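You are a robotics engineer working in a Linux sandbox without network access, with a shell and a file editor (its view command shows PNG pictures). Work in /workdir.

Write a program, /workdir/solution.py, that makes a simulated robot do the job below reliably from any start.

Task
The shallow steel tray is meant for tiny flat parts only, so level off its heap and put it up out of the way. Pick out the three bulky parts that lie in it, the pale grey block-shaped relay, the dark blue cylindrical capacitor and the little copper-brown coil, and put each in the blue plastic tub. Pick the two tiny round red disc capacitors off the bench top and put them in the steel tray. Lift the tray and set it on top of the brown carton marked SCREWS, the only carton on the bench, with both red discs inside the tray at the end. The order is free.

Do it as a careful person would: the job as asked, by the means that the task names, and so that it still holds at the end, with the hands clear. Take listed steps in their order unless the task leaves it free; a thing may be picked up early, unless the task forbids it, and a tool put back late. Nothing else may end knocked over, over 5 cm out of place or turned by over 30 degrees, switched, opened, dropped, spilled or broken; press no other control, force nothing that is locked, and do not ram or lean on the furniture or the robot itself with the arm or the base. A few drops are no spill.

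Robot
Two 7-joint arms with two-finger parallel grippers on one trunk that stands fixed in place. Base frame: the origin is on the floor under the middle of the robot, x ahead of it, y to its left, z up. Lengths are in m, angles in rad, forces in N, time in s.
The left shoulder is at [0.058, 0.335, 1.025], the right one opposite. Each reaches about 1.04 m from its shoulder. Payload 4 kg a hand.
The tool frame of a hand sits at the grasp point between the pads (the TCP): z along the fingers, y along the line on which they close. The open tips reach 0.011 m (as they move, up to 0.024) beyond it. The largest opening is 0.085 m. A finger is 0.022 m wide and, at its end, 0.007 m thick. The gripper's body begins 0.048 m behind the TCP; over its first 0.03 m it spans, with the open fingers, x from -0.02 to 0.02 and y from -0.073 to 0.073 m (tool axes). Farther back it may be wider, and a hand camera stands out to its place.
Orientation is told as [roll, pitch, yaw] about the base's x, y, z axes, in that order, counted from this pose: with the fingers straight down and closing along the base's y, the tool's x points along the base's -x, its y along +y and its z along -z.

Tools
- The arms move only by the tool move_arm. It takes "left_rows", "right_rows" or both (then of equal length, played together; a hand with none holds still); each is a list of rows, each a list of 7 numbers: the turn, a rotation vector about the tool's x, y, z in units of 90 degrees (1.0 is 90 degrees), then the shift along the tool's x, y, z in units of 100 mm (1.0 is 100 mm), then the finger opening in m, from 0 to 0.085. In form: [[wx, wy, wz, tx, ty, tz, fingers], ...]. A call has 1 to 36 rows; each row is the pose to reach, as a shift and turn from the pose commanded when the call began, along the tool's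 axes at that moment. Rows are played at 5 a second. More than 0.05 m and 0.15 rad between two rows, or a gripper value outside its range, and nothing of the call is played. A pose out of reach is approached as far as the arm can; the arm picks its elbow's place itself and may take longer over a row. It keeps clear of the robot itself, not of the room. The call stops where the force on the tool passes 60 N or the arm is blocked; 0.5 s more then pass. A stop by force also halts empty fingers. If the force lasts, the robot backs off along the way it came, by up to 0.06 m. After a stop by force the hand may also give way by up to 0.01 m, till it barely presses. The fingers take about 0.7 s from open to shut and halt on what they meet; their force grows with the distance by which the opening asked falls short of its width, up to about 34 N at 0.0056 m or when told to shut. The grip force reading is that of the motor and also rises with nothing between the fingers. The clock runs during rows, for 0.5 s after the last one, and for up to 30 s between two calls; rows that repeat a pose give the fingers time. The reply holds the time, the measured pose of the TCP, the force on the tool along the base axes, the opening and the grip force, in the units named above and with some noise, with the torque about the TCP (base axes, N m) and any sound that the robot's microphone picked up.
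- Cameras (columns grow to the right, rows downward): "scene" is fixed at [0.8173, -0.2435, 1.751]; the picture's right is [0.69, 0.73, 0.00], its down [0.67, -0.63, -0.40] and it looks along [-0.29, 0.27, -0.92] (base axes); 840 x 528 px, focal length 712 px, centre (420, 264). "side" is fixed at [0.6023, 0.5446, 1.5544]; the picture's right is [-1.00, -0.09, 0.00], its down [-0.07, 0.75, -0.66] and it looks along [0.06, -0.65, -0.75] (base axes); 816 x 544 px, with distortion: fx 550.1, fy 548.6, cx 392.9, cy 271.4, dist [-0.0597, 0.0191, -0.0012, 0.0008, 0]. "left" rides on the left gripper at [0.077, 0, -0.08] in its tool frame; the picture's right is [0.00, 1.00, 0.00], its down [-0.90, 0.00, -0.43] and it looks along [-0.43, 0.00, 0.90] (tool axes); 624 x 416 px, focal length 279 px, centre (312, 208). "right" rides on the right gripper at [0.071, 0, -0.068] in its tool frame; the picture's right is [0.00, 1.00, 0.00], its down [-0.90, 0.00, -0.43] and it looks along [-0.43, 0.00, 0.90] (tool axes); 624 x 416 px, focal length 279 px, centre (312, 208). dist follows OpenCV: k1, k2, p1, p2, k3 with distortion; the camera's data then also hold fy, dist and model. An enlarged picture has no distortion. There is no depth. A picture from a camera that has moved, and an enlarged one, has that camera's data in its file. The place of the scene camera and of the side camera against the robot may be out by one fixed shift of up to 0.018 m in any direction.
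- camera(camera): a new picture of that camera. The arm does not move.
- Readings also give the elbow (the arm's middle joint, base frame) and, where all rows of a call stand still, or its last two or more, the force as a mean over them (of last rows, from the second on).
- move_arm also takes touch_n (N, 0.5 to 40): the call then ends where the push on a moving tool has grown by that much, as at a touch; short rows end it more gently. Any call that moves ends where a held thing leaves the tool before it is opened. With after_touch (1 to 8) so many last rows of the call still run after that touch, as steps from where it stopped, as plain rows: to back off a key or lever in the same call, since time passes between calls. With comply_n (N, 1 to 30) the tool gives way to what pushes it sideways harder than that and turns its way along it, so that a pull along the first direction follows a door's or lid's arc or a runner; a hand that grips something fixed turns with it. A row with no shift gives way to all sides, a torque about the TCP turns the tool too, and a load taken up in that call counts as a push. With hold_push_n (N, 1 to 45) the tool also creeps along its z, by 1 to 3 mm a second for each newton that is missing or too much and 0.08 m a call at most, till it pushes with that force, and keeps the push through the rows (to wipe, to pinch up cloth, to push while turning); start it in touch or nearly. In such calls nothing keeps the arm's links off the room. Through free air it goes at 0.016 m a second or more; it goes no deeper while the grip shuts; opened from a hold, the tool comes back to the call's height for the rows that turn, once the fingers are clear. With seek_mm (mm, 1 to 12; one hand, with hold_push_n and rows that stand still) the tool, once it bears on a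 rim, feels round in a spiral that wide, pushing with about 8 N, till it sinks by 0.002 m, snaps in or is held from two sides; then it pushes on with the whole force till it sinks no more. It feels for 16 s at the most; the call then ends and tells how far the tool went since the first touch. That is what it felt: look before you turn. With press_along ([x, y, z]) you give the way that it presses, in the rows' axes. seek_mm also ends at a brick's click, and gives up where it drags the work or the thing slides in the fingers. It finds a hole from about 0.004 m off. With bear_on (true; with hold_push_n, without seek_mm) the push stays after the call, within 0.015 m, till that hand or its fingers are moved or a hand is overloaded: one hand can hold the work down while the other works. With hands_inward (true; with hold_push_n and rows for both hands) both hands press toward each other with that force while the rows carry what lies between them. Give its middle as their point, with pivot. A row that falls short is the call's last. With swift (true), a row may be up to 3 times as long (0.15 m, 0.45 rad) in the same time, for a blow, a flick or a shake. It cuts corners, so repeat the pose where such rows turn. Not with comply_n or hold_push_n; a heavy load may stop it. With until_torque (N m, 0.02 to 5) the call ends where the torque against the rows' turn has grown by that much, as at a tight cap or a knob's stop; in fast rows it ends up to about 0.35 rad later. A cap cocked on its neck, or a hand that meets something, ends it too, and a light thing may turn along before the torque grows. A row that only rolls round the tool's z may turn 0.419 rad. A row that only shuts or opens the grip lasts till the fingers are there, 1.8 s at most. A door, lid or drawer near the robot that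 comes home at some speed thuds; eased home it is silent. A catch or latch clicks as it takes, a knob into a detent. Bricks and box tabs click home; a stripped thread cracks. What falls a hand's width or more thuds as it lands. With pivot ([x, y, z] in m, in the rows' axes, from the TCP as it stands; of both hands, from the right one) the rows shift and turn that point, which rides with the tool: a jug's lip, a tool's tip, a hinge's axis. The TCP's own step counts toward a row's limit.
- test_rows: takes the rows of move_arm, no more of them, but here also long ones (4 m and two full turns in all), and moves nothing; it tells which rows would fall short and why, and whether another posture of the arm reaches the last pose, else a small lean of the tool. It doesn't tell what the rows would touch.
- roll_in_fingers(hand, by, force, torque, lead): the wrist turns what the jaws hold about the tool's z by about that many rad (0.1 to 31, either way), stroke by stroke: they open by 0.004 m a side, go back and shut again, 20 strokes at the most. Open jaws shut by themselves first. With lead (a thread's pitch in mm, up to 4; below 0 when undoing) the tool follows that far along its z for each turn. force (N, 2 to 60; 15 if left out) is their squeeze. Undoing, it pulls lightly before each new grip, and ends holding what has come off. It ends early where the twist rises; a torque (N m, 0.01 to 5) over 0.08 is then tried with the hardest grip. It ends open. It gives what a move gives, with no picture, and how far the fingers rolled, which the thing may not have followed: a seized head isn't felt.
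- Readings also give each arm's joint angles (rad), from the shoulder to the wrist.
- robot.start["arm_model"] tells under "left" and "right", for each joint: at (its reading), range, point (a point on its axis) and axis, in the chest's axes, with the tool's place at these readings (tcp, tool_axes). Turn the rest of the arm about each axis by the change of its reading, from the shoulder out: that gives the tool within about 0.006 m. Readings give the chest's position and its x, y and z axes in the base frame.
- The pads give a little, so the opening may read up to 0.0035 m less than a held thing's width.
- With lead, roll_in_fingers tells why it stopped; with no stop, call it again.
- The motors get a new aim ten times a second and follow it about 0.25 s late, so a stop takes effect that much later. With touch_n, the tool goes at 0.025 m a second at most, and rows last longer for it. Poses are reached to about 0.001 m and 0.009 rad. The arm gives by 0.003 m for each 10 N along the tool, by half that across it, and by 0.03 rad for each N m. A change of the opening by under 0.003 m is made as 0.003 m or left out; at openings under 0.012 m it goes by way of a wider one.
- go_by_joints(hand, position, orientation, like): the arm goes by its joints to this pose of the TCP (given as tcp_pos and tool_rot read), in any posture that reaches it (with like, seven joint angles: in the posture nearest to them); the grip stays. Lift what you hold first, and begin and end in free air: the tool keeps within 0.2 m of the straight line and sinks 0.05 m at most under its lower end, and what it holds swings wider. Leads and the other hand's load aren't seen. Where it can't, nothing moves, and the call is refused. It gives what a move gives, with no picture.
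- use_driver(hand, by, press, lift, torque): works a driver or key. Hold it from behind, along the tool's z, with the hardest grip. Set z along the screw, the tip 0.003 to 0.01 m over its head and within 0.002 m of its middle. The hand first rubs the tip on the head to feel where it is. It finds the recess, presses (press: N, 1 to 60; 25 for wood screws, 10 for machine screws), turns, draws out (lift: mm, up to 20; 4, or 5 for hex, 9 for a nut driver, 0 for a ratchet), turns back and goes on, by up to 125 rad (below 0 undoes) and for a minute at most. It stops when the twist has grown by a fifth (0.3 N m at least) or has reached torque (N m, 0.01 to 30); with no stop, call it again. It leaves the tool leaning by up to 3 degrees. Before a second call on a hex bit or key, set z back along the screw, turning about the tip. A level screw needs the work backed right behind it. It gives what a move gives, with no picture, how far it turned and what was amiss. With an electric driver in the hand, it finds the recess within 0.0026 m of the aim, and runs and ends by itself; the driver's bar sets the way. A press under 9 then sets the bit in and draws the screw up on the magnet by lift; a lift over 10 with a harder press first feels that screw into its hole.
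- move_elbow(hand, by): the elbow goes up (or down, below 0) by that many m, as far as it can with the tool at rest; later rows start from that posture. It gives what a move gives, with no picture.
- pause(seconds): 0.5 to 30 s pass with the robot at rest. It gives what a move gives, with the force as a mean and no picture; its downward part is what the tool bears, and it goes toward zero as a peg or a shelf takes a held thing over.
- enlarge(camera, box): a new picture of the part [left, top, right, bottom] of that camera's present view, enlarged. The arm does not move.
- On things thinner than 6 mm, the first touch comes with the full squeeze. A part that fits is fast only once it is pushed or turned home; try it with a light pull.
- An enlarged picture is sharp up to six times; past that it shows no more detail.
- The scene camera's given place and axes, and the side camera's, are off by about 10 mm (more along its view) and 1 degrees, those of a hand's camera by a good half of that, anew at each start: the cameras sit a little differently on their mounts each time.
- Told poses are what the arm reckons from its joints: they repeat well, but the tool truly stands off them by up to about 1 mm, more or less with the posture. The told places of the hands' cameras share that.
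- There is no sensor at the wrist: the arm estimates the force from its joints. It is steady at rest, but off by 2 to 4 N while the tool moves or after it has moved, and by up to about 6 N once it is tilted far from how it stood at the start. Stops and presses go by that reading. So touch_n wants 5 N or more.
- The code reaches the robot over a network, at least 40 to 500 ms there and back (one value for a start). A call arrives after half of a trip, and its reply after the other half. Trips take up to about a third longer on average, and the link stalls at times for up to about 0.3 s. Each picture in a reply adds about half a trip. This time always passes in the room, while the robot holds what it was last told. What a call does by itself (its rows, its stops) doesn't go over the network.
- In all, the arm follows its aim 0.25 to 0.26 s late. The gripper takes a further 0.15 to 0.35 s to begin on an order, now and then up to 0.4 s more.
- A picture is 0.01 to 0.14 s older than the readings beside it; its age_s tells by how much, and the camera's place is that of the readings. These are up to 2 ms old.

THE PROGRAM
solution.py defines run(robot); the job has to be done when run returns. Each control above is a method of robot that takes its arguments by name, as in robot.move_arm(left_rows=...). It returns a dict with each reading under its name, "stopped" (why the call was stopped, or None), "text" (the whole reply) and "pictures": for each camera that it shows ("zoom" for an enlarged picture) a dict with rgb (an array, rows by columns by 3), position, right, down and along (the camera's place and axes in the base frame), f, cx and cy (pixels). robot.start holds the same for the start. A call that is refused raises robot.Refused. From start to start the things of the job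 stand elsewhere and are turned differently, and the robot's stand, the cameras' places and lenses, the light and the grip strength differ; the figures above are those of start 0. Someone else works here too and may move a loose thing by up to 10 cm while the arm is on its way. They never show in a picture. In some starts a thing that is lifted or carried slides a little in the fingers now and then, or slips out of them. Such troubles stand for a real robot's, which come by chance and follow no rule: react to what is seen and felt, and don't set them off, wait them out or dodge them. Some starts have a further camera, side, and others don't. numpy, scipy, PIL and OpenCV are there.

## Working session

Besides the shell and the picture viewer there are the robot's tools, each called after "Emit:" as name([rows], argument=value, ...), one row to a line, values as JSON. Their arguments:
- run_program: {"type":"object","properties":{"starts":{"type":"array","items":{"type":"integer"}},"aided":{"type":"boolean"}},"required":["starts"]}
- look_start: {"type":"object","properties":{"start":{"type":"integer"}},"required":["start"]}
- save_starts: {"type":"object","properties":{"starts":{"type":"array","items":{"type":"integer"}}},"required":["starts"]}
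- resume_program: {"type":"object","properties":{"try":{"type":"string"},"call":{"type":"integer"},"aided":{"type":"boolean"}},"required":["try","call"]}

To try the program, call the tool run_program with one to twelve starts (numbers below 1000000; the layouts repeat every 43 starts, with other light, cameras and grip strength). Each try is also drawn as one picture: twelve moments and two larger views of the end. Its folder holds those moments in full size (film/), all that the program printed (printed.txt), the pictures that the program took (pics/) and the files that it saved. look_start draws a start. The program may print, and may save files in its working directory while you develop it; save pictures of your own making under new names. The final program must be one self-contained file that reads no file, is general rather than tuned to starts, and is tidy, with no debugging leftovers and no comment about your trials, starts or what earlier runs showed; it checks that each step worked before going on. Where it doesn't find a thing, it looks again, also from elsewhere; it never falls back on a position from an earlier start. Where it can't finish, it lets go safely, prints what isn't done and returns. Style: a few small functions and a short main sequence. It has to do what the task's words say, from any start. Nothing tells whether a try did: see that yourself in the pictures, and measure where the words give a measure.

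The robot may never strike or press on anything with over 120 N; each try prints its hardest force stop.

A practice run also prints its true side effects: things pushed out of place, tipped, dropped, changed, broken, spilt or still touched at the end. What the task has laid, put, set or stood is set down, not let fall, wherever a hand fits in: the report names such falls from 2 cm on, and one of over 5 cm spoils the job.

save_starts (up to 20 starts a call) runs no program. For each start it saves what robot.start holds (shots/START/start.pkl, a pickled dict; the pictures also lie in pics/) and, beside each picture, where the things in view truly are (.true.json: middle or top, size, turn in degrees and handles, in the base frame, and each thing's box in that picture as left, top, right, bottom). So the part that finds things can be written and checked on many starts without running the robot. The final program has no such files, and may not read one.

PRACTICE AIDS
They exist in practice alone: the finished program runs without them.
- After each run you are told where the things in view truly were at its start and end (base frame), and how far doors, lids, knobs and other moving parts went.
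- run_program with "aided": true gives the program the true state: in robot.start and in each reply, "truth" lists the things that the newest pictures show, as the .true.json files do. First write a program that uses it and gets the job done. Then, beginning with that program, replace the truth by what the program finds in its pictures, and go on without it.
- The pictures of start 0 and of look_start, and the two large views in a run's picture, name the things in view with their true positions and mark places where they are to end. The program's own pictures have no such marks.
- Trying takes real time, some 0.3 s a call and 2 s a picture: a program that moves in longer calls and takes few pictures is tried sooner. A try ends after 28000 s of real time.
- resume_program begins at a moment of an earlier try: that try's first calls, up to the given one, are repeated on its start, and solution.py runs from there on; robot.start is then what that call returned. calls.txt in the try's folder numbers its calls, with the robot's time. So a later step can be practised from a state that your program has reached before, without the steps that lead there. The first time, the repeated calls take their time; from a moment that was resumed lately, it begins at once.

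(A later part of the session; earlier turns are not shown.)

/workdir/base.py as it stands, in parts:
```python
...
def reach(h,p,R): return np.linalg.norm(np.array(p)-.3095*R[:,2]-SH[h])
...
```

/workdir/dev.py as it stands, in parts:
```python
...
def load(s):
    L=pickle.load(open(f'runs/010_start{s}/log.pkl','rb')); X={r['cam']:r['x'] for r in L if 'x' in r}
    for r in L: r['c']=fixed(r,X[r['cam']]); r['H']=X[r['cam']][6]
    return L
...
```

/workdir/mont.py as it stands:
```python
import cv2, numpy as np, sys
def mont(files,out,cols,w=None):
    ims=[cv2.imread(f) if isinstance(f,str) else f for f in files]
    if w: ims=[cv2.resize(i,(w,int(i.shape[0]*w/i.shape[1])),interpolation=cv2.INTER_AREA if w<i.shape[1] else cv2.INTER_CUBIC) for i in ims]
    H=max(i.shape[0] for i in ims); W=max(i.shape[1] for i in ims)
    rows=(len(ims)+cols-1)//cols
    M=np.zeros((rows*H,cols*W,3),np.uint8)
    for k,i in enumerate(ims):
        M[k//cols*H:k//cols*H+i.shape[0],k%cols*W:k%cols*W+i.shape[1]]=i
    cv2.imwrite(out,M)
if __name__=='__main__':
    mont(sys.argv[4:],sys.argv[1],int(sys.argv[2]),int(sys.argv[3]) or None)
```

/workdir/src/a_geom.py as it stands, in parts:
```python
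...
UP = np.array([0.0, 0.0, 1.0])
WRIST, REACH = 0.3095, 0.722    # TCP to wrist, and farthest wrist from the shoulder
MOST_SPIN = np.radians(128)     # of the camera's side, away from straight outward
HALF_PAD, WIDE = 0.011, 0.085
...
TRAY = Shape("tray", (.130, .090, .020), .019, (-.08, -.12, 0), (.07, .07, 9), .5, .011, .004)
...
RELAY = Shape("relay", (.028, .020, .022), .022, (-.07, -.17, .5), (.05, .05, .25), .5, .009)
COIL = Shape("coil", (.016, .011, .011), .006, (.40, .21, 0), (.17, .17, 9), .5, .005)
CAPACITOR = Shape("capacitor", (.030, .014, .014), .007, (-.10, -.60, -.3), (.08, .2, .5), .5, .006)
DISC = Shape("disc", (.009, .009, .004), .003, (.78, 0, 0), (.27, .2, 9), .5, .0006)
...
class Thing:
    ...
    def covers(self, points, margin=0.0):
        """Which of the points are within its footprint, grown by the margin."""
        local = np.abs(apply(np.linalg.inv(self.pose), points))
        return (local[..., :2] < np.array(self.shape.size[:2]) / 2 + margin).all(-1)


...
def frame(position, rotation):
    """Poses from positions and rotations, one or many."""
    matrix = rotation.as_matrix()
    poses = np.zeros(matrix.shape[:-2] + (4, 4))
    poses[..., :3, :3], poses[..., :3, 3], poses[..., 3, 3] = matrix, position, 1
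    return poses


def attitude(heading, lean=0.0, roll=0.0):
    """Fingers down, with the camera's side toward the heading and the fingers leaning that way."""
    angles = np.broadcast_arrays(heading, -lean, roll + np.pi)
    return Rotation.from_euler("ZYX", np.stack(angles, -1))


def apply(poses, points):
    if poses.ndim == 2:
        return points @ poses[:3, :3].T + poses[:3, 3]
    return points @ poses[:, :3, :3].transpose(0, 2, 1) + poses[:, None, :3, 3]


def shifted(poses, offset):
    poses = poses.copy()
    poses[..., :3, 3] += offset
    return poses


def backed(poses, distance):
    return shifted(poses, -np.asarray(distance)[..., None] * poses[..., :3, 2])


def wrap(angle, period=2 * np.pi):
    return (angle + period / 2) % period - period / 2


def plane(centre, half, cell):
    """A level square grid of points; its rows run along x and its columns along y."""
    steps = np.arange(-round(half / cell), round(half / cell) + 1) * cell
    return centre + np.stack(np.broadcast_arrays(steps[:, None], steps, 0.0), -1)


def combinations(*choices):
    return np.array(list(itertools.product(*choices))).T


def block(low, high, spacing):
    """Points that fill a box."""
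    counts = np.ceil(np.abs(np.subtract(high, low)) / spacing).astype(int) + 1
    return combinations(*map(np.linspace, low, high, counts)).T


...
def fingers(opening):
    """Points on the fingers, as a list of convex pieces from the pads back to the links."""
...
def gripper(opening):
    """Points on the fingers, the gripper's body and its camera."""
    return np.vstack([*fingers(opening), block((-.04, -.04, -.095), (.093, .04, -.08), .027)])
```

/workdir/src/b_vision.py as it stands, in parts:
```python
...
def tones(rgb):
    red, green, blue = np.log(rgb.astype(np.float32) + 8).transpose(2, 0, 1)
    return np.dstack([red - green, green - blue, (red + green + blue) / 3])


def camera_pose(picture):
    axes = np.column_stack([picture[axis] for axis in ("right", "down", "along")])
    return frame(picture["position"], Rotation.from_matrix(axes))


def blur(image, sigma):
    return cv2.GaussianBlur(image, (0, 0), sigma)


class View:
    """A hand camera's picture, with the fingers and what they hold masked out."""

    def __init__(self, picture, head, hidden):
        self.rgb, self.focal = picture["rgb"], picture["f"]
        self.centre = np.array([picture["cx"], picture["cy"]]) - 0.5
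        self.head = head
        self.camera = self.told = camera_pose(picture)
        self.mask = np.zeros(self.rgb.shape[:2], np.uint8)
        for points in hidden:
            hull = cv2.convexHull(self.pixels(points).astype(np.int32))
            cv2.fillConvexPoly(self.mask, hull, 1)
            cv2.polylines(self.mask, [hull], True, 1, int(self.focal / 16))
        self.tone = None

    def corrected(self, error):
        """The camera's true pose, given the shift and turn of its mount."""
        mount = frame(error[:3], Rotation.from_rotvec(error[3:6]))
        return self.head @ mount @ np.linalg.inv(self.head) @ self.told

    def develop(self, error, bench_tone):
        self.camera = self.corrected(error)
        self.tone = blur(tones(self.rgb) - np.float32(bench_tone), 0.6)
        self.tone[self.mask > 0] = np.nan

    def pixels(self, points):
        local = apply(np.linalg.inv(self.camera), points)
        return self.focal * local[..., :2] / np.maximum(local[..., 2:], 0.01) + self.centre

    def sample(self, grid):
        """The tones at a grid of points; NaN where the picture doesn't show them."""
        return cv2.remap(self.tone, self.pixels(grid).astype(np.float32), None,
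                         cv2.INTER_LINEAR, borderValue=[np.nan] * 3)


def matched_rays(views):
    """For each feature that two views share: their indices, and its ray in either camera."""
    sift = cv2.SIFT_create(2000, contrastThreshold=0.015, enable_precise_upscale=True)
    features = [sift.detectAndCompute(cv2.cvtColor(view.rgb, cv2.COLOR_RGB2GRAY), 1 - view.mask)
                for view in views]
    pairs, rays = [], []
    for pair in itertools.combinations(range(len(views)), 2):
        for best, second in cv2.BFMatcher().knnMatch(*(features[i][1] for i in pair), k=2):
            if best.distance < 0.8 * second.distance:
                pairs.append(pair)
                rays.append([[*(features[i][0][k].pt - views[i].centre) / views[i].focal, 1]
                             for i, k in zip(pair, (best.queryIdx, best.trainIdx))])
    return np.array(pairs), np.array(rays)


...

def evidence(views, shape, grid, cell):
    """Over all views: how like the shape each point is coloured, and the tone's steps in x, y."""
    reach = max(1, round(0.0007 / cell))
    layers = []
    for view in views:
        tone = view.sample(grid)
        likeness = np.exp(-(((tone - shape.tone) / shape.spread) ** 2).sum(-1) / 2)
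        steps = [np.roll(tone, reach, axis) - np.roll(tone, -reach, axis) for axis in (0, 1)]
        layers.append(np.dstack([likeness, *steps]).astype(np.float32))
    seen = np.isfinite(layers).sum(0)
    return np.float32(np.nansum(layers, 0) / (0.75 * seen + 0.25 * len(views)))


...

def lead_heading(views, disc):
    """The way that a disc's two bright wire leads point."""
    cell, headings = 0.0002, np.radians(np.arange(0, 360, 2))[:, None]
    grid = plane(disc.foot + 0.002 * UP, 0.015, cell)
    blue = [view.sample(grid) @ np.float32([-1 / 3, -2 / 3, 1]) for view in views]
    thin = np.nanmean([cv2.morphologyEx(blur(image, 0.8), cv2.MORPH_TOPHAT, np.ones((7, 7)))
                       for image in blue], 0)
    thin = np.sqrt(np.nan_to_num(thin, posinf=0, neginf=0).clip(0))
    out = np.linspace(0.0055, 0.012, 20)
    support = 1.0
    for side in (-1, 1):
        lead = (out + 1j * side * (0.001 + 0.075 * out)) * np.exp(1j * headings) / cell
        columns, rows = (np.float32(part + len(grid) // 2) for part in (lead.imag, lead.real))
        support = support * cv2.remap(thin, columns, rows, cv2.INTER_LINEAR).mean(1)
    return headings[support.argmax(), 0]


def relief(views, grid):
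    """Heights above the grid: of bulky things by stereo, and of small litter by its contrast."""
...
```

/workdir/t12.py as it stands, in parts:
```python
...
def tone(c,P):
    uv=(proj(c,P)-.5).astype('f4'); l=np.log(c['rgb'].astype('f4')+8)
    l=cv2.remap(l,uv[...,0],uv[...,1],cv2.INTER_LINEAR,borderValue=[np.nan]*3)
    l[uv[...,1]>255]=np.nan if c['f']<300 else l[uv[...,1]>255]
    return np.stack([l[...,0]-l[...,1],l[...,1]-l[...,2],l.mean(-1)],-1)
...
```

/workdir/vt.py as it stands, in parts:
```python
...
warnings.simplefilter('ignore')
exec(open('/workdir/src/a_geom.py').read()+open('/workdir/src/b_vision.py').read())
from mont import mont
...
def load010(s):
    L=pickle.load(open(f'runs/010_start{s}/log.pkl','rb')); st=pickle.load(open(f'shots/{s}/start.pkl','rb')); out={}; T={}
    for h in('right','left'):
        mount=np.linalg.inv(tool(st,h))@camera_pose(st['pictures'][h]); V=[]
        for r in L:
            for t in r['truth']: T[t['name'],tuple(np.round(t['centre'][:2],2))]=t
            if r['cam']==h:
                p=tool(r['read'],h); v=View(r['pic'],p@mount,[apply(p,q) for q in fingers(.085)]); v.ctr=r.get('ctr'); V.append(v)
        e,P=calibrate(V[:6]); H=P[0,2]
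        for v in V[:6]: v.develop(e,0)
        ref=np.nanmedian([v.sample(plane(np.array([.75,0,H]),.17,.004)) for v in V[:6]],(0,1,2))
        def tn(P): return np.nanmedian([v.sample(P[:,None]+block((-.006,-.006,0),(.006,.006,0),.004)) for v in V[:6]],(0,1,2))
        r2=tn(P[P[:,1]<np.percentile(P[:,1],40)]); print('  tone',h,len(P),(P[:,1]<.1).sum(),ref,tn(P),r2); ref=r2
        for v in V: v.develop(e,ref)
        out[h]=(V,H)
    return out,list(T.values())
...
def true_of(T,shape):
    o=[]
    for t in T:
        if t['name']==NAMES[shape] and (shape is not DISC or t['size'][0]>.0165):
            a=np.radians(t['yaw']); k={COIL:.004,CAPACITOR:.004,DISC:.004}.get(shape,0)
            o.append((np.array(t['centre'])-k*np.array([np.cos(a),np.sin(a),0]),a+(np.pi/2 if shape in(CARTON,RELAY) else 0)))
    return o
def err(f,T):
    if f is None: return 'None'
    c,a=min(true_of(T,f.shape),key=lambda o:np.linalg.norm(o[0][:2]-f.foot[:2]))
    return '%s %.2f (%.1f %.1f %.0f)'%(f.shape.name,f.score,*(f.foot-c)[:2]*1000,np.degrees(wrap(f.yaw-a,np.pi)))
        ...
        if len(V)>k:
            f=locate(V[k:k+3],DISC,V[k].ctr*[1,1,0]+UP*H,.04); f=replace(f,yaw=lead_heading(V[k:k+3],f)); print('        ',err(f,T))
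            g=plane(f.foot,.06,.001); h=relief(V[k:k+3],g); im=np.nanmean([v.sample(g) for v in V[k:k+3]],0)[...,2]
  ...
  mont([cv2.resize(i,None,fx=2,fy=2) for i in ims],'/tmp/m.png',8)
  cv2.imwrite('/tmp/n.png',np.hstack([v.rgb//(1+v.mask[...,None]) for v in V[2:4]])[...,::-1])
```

View /tmp/n.png

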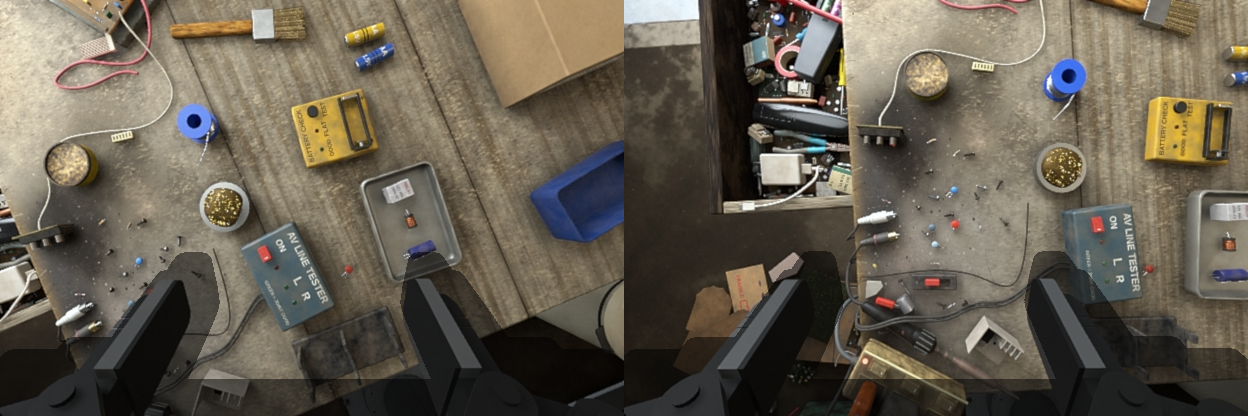

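```bash
cd /workdir && python3 - <<'E'
b=open('src/b_vision.py').read()
i=b.index('class View:'); j=b.index('    def pixels(self')
b=b[:i]+'''class View:
    """A hand camera's picture; hidden lists the convex pieces of the hand and its load."""

    def __init__(self, picture, head, hidden):
        self.rgb, self.focal = picture["rgb"], picture["f"]
        self.centre = np.array([picture["cx"], picture["cy"]]) - 0.5
        self.head, self.hidden = head, hidden
        self.camera = self.told = camera_pose(picture)
        self.tone = None

    def corrected(self, error):
        """The camera's true pose, given the shift and turn of its mount."""
        mount = frame(error[:3], Rotation.from_rotvec(error[3:6]))
        return self.head @ mount @ np.linalg.inv(self.head) @ self.told

    def develop(self, error, bench_tone):
        """Apply the calibration and blank out what the hand hides."""
        self.camera = self.corrected(error)
        mask = np.zeros(self.rgb.shape[:2], np.uint8)
        for points in self.hidden:
            hull = cv2.convexHull(self.pixels(points).astype(np.int32))
            cv2.fillConvexPoly(mask, hull, 1)
            cv2.polylines(mask, [hull], True, 1, int(self.focal / 25))
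        self.tone = blur(tones(self.rgb) - np.float32(bench_tone), 0.6)
        self.tone[mask > 0] = np.nan
        return self

'''+b[j:]
b=b.replace("cv2.COLOR_RGB2GRAY), 1 - view.mask)","cv2.COLOR_RGB2GRAY), None)")
b=b.replace('''def evidence(views''','''def bench_tone(views, error, points):
    """The usual tone of the bench top round those of its points that lie straight ahead."""
    points = points[np.argsort(abs(points[:, 1]))[:len(points) // 4]]
    patches = points[:, None] + block((-0.008, -0.008, 0), (0.008, 0.008, 0), 0.004)
    return np.nanmedian([view.develop(error, 0).sample(patches) for view in views], (0, 1, 2))


def evidence(views''')
b=b.replace('''def lead_heading(views, disc):''','''def is_round(views, disc):
    """Whether the red patch is a disc of the right size, and not a switch or a wire."""
    cell = 0.0004
    red = evidence(views, DISC, plane(disc.foot + DISC.outline * UP, 0.011, cell), cell)[..., 0] > 0.3
    if red.sum() < 100:
        return False
    narrow, wide = 4 * cell * np.sqrt(np.linalg.eigvalsh(np.cov(np.nonzero(red))))
    return 0.0075 < narrow and wide < 0.0125 and wide < 1.35 * narrow


def lead_heading(views, disc):''')
open('src/b_vision.py','w').write(b)
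v=open('vt.py').read()
i=v.index("        for v in V[:6]: v.develop(e,0)"); j=v.index("        for v in V: v.develop(e,ref)")
v=v[:i]+"        ref=bench_tone(V[:6],e,P); print('  tone',h,len(P),ref)\n"+v[j:]
v=v.replace("{COIL:.004,CAPACITOR:.004,DISC:.004}","{COIL:-.004,CAPACITOR:-.004,DISC:.004}").replace("v.rgb//(1+v.mask[...,None])","np.uint8(v.rgb//(1+np.isnan(v.tone)))").replace("print('        ',err(f,T))","print('        ',err(f,T),is_round(V[k:k+3],f))")
open('vt.py','w').write(v)
E
cat > src/c_arm.py <<'E'


# ---------------------------------------------------------------- moving

class Arm:
    """One arm with its gripper and its hand camera."""

    def __init__(self, robot, side):
        self.robot, self.side, self.reading = robot, side, robot.start
        self.sign = 1 if side == "left" else -1
        self.shoulder = np.add(robot.start["chest position"], (0.058, 0.335 * self.sign, 0))
        self.mount = np.linalg.inv(self.pose) @ camera_pose(robot.start["pictures"][side])
        self.calibration = None     # the mount's error and the bench's tone
        self.opening = WIDE
        self.load = None            # points on what is held, in the tool's frame

    @property
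    def pose(self):
        turn = Rotation.from_euler("xyz", self.reading[f"{self.side}_tool_rot"])
        return frame(self.reading[f"{self.side}_tcp_pos"], turn * Rotation.from_euler("y", np.pi))

    @property
    def width(self):
        return self.reading[f"{self.side}_grip_width"]

    def bearing(self, points):
        return np.arctan2(points[..., 1] - self.shoulder[1], points[..., 0] - self.shoulder[0])

    def wrist(self, poses):
        return poses[..., :3, 3] - WRIST * poses[..., :3, 2] - self.shoulder

    def reaches(self, poses):
        heading = np.arctan2(poses[..., 1, 0], poses[..., 0, 0])
        spin = wrap(heading - self.bearing(poses[..., :3, 3]))
        return (np.linalg.norm(self.wrist(poses), axis=-1) < REACH) & (abs(spin) < MOST_SPIN)

    def drawn_in(self, pose):
        """The pose, moved toward the shoulder if it is out of reach."""
        wrist = self.wrist(pose)
        allowed = np.sqrt((REACH + 0.006) ** 2 - wrist[2] ** 2) / np.hypot(*wrist[:2])
        return shifted(pose, min(allowed - 1, 0) * wrist * (1, 1, 0))

    def unfold(self, pose):
        """A pose as place, lean and spin, which can be blended without overwinding the wrist."""
        axis = np.cross(pose[:3, 2], UP)
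        lean = axis / np.sinc(np.arccos(min(-pose[2, 2], 1)) / np.pi)
        x, y, _ = Rotation.from_rotvec(-lean).apply(pose[:3, 0])
        middle = self.bearing(pose[:3, 3]) - 0.4 * self.sign
        return np.r_[pose[:3, 3], lean, middle + wrap(np.arctan2(y, x) - middle)]

    def go(self, *waypoints, step=0.04, rest=2, **guard):
        """Move through the waypoints; returns why the move was stopped, or None."""
        path = []
        for start, end in itertools.pairwise(map(self.unfold, [self.pose, *waypoints])):
            count = max(np.linalg.norm((end - start)[:3]) / step,
                        np.linalg.norm((end - start)[3:]) / (3 * max(step, 0.01)))
            path += list(np.linspace(start, end, int(count) + 2)[1:])
        path = np.array(path + path[-1:] * rest)
        poses = frame(path[:, :3], Rotation.from_rotvec(path[:, 3:6]) * attitude(path[:, 6]))
        for chunk in np.array_split(poses, len(poses) // 36 + 1):
            moves = np.linalg.inv(self.pose) @ chunk
            turns = Rotation.from_matrix(moves[:, :3, :3]).as_rotvec() / (np.pi / 2)
            rows = np.column_stack([turns, moves[:, :3, 3] * 10, np.full(len(chunk), self.opening)])
            self.reading = self.robot.move_arm(**{f"{self.side}_rows": rows.tolist()}, **guard)
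            if self.reading["stopped"]:
                break
        return self.reading["stopped"]

    def travel(self, target, height, step=0.04):
        """Go up, across with the TCP at this height or more, and down to the target."""
        corners = [self.drawn_in(shifted(pose, max(height - pose[2, 3], 0) * UP))
                   for pose in (self.pose, target)]
        return self.go(*corners, self.drawn_in(target), step=step)

    def set_fingers(self, opening):
        self.opening = opening
        self.go(self.pose, rest=4)

    def touch_down(self, pose, force=5):
        """Go gently along the fingers to where the pose meets a surface; False if met early."""
        self.go(backed(pose, 0.006), step=0.005, rest=0, touch_n=force + 3)
        self.go(backed(pose, -0.006), step=0.0015, rest=0, touch_n=force)
        return self.pose[2, 3] < pose[2, 3] + 0.005

    def viewpoint(self, point, distance, spin=0.0, lean=0.445):
        """The pose that puts the camera this far from the point; by default right above it."""
        pose = frame(point, attitude(self.bearing(point) + spin, lean))
        camera = pose @ self.mount
        return shifted(pose, point - camera[:3, 3] - distance * camera[:3, 2])

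    def look(self, point=None, zoom=1):
        """A picture from where the hand is, enlarged round the point."""
        pose = self.pose
        head = pose @ self.mount
        if zoom == 1:
            picture = self.robot.camera(camera=self.side)["pictures"][self.side]
        else:
            whole = View(self.robot.start["pictures"][self.side], head, [])
            whole.camera, size = head, np.array(whole.rgb.shape[1::-1])
            middle = whole.pixels(point).clip(size / zoom / 2, size - size / zoom / 2)
            box = np.r_[middle - size / zoom / 2, middle + size / zoom / 2].astype(int).tolist()
            picture = self.robot.enlarge(camera=self.side, box=box)["pictures"]["zoom"]
        pieces = fingers(self.width) + ([] if self.load is None else [self.load])
        view = View(picture, head, [apply(pose, piece) for piece in pieces])
        return view.develop(*self.calibration) if self.calibration else view

    def park(self, height):
        self.travel(frame((0.42, 0.45 * self.sign, height + 0.15), attitude(0.0)), height)
E
cat > src/d_plan.py <<'E'


# ---------------------------------------------------------------- choosing poses

LEANS = np.radians(np.arange(-30, 46, 2.5))


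@dataclass(frozen=True)
class Grip:
    """A way to take a thing: the spot between the pads and their heading, in the thing's frame."""
    spot: tuple
    heading: float
    width: float
    slack: float = 0.010    # the fingers come down this much wider
    squeeze: float = 0.0    # the opening asked for to hold it
    cost: float = 0.0


GRIPS = {
    RELAY: [Grip((0, 0), 0, .020), Grip((0, 0), np.pi / 2, .028, cost=.2)],
    COIL: [Grip((0, 0), 0, .0115), Grip((0, 0), np.pi / 2, .018, slack=.018, cost=1.5)],
    CAPACITOR: [Grip((0, 0), 0, .0145), Grip((0, 0), np.pi / 2, .033, slack=.018, cost=1.5)],
    DISC: [Grip((0, 0), 0, .009, .007, .006), Grip((.004, 0), np.pi / 2, .0165, .0075, .012, .5)],
    TRAY: [Grip((x, y), 0, .003, .014, cost=12 * abs(x))
           for x in (-.03, -.015, 0, .015, .03) for y in (-.043, .043)]
    + [Grip((x, y), np.pi / 2, .003, .014, cost=.4 + 12 * abs(y))
       for x in (-.063, .063) for y in (-.015, 0, .015)],
}


class Terrain:
    """How crowded the space above a spot is, layer by layer."""
    CELL, HALF, LAYER = 0.001, 0.13, 0.002

    def __init__(self, centre, things, views=(), target=None):
        self.centre, grid = centre, plane(centre, self.HALF, self.CELL)
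        top = centre[2] + (relief(views, grid) if views else np.zeros(grid.shape[:2]))
        if target:
            leads = 0.004 * (target.shape is DISC)
            top[replace(target, foot=apply(target.pose, np.array([leads, 0, 0])))
                .covers(grid, 0.006 if target.shape.bulky else 0.002 + leads)] = centre[2]
        for thing in sorted(things, key=lambda thing: thing.foot[2]):
            top[thing.covers(grid)] = thing.foot[2] + thing.shape.size[2]
            top[thing.covers(grid, -thing.shape.wall)] = thing.support
        layers = []
        for height in np.arange(0.002, 0.1, self.LAYER):
            solid = np.uint8(top > centre[2] + height)
            room = (cv2.distanceTransform(1 - solid, cv2.DIST_L2, 3)
                    - cv2.distanceTransform(solid, cv2.DIST_L2, 3)) * self.CELL
            margin, weight = (0.003, 0.5) if height < 0.005 else (0.006 + height / 15, 3)
            layers.append(weight * (1 - room / margin).clip(0, 3) ** 2)
        self.crowding = np.array(layers + [0 * layers[0]])

    def cost(self, points):
        x, y, z = np.moveaxis(points - self.centre, -1, 0)
        index = np.array([(z - 0.002) / self.LAYER, (x + self.HALF) / self.CELL + 0.5,
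                          (y + self.HALF) / self.CELL + 0.5]).astype(int)
        cells = np.ravel_multi_index(index, self.crowding.shape, mode="clip")
        return self.crowding.take(cells).max(-1)


def cheapest(arm, terrain, poses, costs, points):
    """Of the poses, slid along the fingers to stand on the floor, the best in reach and its cost."""
    lowest = (poses[:, 2, :3] @ points.T).min(1) + poses[:, 2, 3]
    poses = backed(poses, (lowest - terrain.centre[2]) / poses[:, 2, 2])
    order = np.argsort(costs)
    order = order[arm.reaches(poses[order])]
    best, least = None, np.inf
    for chunk in np.array_split(order, len(order) // 500 + 1):
        if len(chunk) and costs[chunk[0]] < least:
            totals = costs[chunk] + terrain.cost(apply(poses[chunk], points))
            if totals.min() < least:
                best, least = poses[chunk[totals.argmin()]], totals.min()
    return least, best


def plan_pick(arm, terrain, thing, failed, leans=LEANS):
    """The clearest pose and grip for the thing, unlike the poses that failed."""
    shape, plans = thing.shape, []
    skews = [0] if shape is TRAY else np.radians([-10, -5, 0, 5, 10])
    rolls = [0] if shape in (TRAY, DISC) else np.radians([-20, -10, 0, 10, 20])
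    flip, skew, lean, roll = combinations([0, np.pi], skews, leans, rolls)
    for grip in GRIPS[shape]:
        poses = frame(apply(thing.pose, np.r_[grip.spot, shape.bite]),
                      attitude(thing.yaw + grip.heading + flip + skew, lean, roll))
        along = np.minimum(shape.bite / np.sin(2 * abs(lean) + 1e-6) * np.cos(lean), 1)
        along = np.minimum(shape.bite / 2 / np.sin(abs(lean) + 1e-6), HALF_PAD)
        poses = shifted(poses, (np.copysign(HALF_PAD - along, lean))[:, None] * poses[:, :3, 0])
        costs = grip.cost + (1 + 3 * (grip.cost > 0)) * lean ** 2 + 8 * skew ** 2 + 6 * roll ** 2
        for pose in failed:
            costs = costs + np.exp(-((poses[:, :3, :3] - pose[:3, :3]) ** 2).sum((1, 2)) / 0.1) / 2
        points = np.vstack([gripper(grip.width + grip.slack), *fingers(grip.width)[:2]])
        plans.append((*cheapest(arm, terrain, poses, costs, points), grip))
    return min(plans, key=lambda plan: plan[0])


def plan_put(arm, terrain, held, opening, container, spots):
    """The clearest pose that sets the held thing on one of the spots (x, y, cost) of the container."""
    hand, shape = np.linalg.inv(held.in_hand), held.shape
    _, lean, roll = Rotation.from_matrix(hand[:3, :3] * (1, -1, -1)).as_euler("ZYX")
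    tips = [0] if shape is TRAY else np.radians(np.arange(-30, 31, 7.5))
    spot, heading, more_lean, more_roll = combinations(
        range(len(spots)), np.radians(np.arange(0, 360, 10)), tips, tips)
    spots = np.array(spots)[spot.astype(int)]
    middle = apply(container.pose, spots * (1, 1, 0))
    middle[:, 2] = container.support + shape.size[2] / 2
    poses = frame(middle, attitude(container.yaw + heading, more_lean - lean, more_roll + roll))
    poses = shifted(poses, -poses[:, :3, :3] @ apply(held.in_hand, shape.size[2] / 2 * UP))
    spin = wrap(container.yaw + heading - arm.bearing(middle))
    costs = spots[:, 2] + 2 * (more_lean ** 2 + more_roll ** 2) + 0.03 * spin ** 2
    return cheapest(arm, terrain, poses, costs, np.vstack([gripper(opening), arm.load]))
E
python3 vt.py
```

```text
  tone right 2079 [0.127 0.186 4.776]
  tone left 2028 [0.135 0.2   4.74 ]
3 0.7607 ['tray 0.99 (-0.0 0.0 0)', 'tub 1.09 (-1.5 0.5 1)', 'carton 0.83 (0.5 0.0 -0)'] t 1.6 3.2
     ['tray 1.27 (0.0 0.0 0)', 'relay 1.25 (0.0 0.0 -1)', 'coil 1.22 (-0.6 -0.1 -1)', 'capacitor 1.26 (0.7 -0.4 1)'] 0.4
     ['disc 0.98 (-0.4 -0.8 70)', 'disc 0.72 (-45.3 -4.4 -41)', 'disc 0.71 (-18.8 -53.9 -41)'] 1.0
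         disc 1.20 (-0.0 -0.9 3) True
         disc 1.33 (-0.1 -0.3 4) True
  tone right 2423 [0.159 0.211 5.073]
  tone left 2098 [0.194 0.231 4.969]
5 0.7597 ['tray 0.99 (-0.0 0.5 0)', 'tub 0.83 (-1.0 -1.0 -2)', 'carton 1.05 (-1.0 1.0 -0)'] t 1.6 3.2
     ['tray 1.24 (0.0 0.5 0)', 'relay 1.21 (0.0 0.5 -1)', 'coil 1.14 (-0.6 0.5 -1)', 'capacitor 1.25 (0.7 0.0 1)'] 0.4
     ['disc 0.87 (-0.4 0.1 -45)', 'disc 0.85 (-1.0 -0.2 -87)', 'disc 0.66 (-174.5 19.5 -87)'] 1.0
         disc 1.36 (-0.5 0.0 5) True
         disc 1.33 (-0.4 -0.2 -3) True
  tone right 3244 [0.178 0.301 4.659]
  tone left 1854 [0.063 0.206 4.71 ]
8 0.759 ['tray 1.14 (0.5 -0.5 0)', 'tub 1.01 (-1.0 -1.0 1)', 'carton 0.97 (0.5 0.0 1)'] t 1.6 3.2
     ['tray 1.36 (0.5 0.0 0)', 'relay 1.35 (0.0 0.0 -1)', 'coil 1.17 (-0.3 0.2 1)', 'capacitor 1.26 (0.7 -0.4 -1)'] 0.4
     ['disc 1.05 (0.6 0.4 80)', 'disc 0.84 (-153.9 28.4 80)', 'disc 0.81 (-148.4 42.9 80)'] 1.0
         disc 1.37 (0.3 -0.6 1) True
         disc 1.37 (1.1 0.7 0) True
  tone right 1489 [0.186 0.237 4.748]
  tone left 1979 [0.185 0.243 4.621]
12 0.7623 ['tray 0.87 (0.5 -0.5 0)', 'tub 1.00 (-1.0 0.0 0)', 'carton 1.01 (0.5 -0.5 -0)'] t 1.4 3.1
     ['tray 1.04 (-0.5 0.0 0)', 'relay 1.22 (-0.5 0.0 1)', 'coil 1.11 (0.3 -0.1 -1)', 'capacitor 1.19 (0.3 -0.4 -1)'] 0.4
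     ['disc 0.88 (0.2 -0.5 -35)', 'disc 0.71 (-0.0 -0.2 21)', 'disc 0.67 (-150.5 -12.8 -35)'] 1.0
         disc 1.31 (-0.3 -0.2 -1) True
         disc 1.33 (-0.0 -0.3 3) True
  tone right 1815 [0.16  0.27  4.835]
  tone left 1590 [0.174 0.275 4.71 ]
20 0.7588 ['tray 0.84 (0.5 0.0 0)', 'tub 1.11 (-0.0 0.0 0)', 'carton 1.21 (0.0 0.0 0)'] t 1.4 3.1
     ['tray 1.12 (0.0 0.0 -0)', 'relay 1.29 (0.0 0.0 1)', 'coil 1.08 (-0.6 0.2 -1)', 'capacitor 1.19 (0.7 0.0 -1)'] 0.4
     ['disc 0.82 (-0.6 -0.3 89)', 'disc 0.65 (-1.3 -1.5 11)', 'disc 0.62 (-193.1 92.2 11)'] 1.1
         disc 1.35 (-0.3 -0.5 -1) True
         disc 1.28 (-0.3 -0.8 3) True
  tone right 2848 [0.208 0.201 4.659]
  tone left 829 [0.201 0.236 4.504]
26 0.7605 ['tray 0.97 (0.5 0.0 0)', 'tub 0.85 (-1.5 2.5 0)', 'carton 1.03 (-1.0 0.0 -0)'] t 1.6 3.3
     ['tray 1.13 (0.0 0.0 0)', 'relay 1.32 (-0.5 0.0 -1)', 'coil 1.12 (-0.9 0.2 1)', 'capacitor 1.21 (0.3 0.0 -1)'] 0.4
     ['disc 1.07 (-1.0 -1.1 -36)', 'disc 0.76 (-1.4 -1.3 37)', 'disc 0.71 (-170.4 85.9 37)'] 1.1
         disc 1.27 (-1.2 -0.6 1) True
         disc 1.38 (-1.0 -0.6 0) True
  tone right 1693 [0.194 0.289 4.86 ]
  tone left 1478 [0.174 0.271 4.835]
30 0.7601 ['tray 0.77 (-0.0 0.0 0)', 'tub 0.91 (-0.5 0.5 0)', 'carton 1.08 (-0.5 -0.5 0)'] t 1.5 3.6
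     ['tray 1.03 (0.0 0.0 0)', 'relay 1.16 (0.0 0.0 -1)', 'coil 1.18 (-0.6 0.2 -1)', 'capacitor 1.21 (0.7 -0.4 1)'] 0.4
     ['disc 1.12 (-0.5 -1.0 87)', 'disc 0.97 (0.1 -0.5 -34)', 'disc 0.70 (-51.0 61.0 87)'] 1.1
         disc 1.33 (0.1 -0.8 -2) True
         disc 1.38 (-0.2 -0.8 -3) True
  tone right 2230 [0.087 0.163 4.663]
  tone left 1585 [0.085 0.185 4.904]
33 0.7588 ['tray 1.13 (0.5 1.0 0)', 'tub 1.06 (-0.5 -1.0 1)', 'carton 0.97 (0.5 1.5 1)'] t 1.6 3.4
     ['tray 1.34 (0.5 1.0 0)', 'relay 1.18 (0.0 1.5 -1)', 'coil 1.18 (-0.6 1.1 1)', 'capacitor 1.19 (0.7 0.8 1)'] 0.4
     ['disc 0.99 (1.1 0.0 11)', 'disc 0.89 (0.9 -0.6 59)', 'disc 0.83 (-94.9 86.5 11)'] 1.2
         disc 1.36 (0.9 -0.1 -1) True
         disc 1.31 (0.8 0.8 1) True
```

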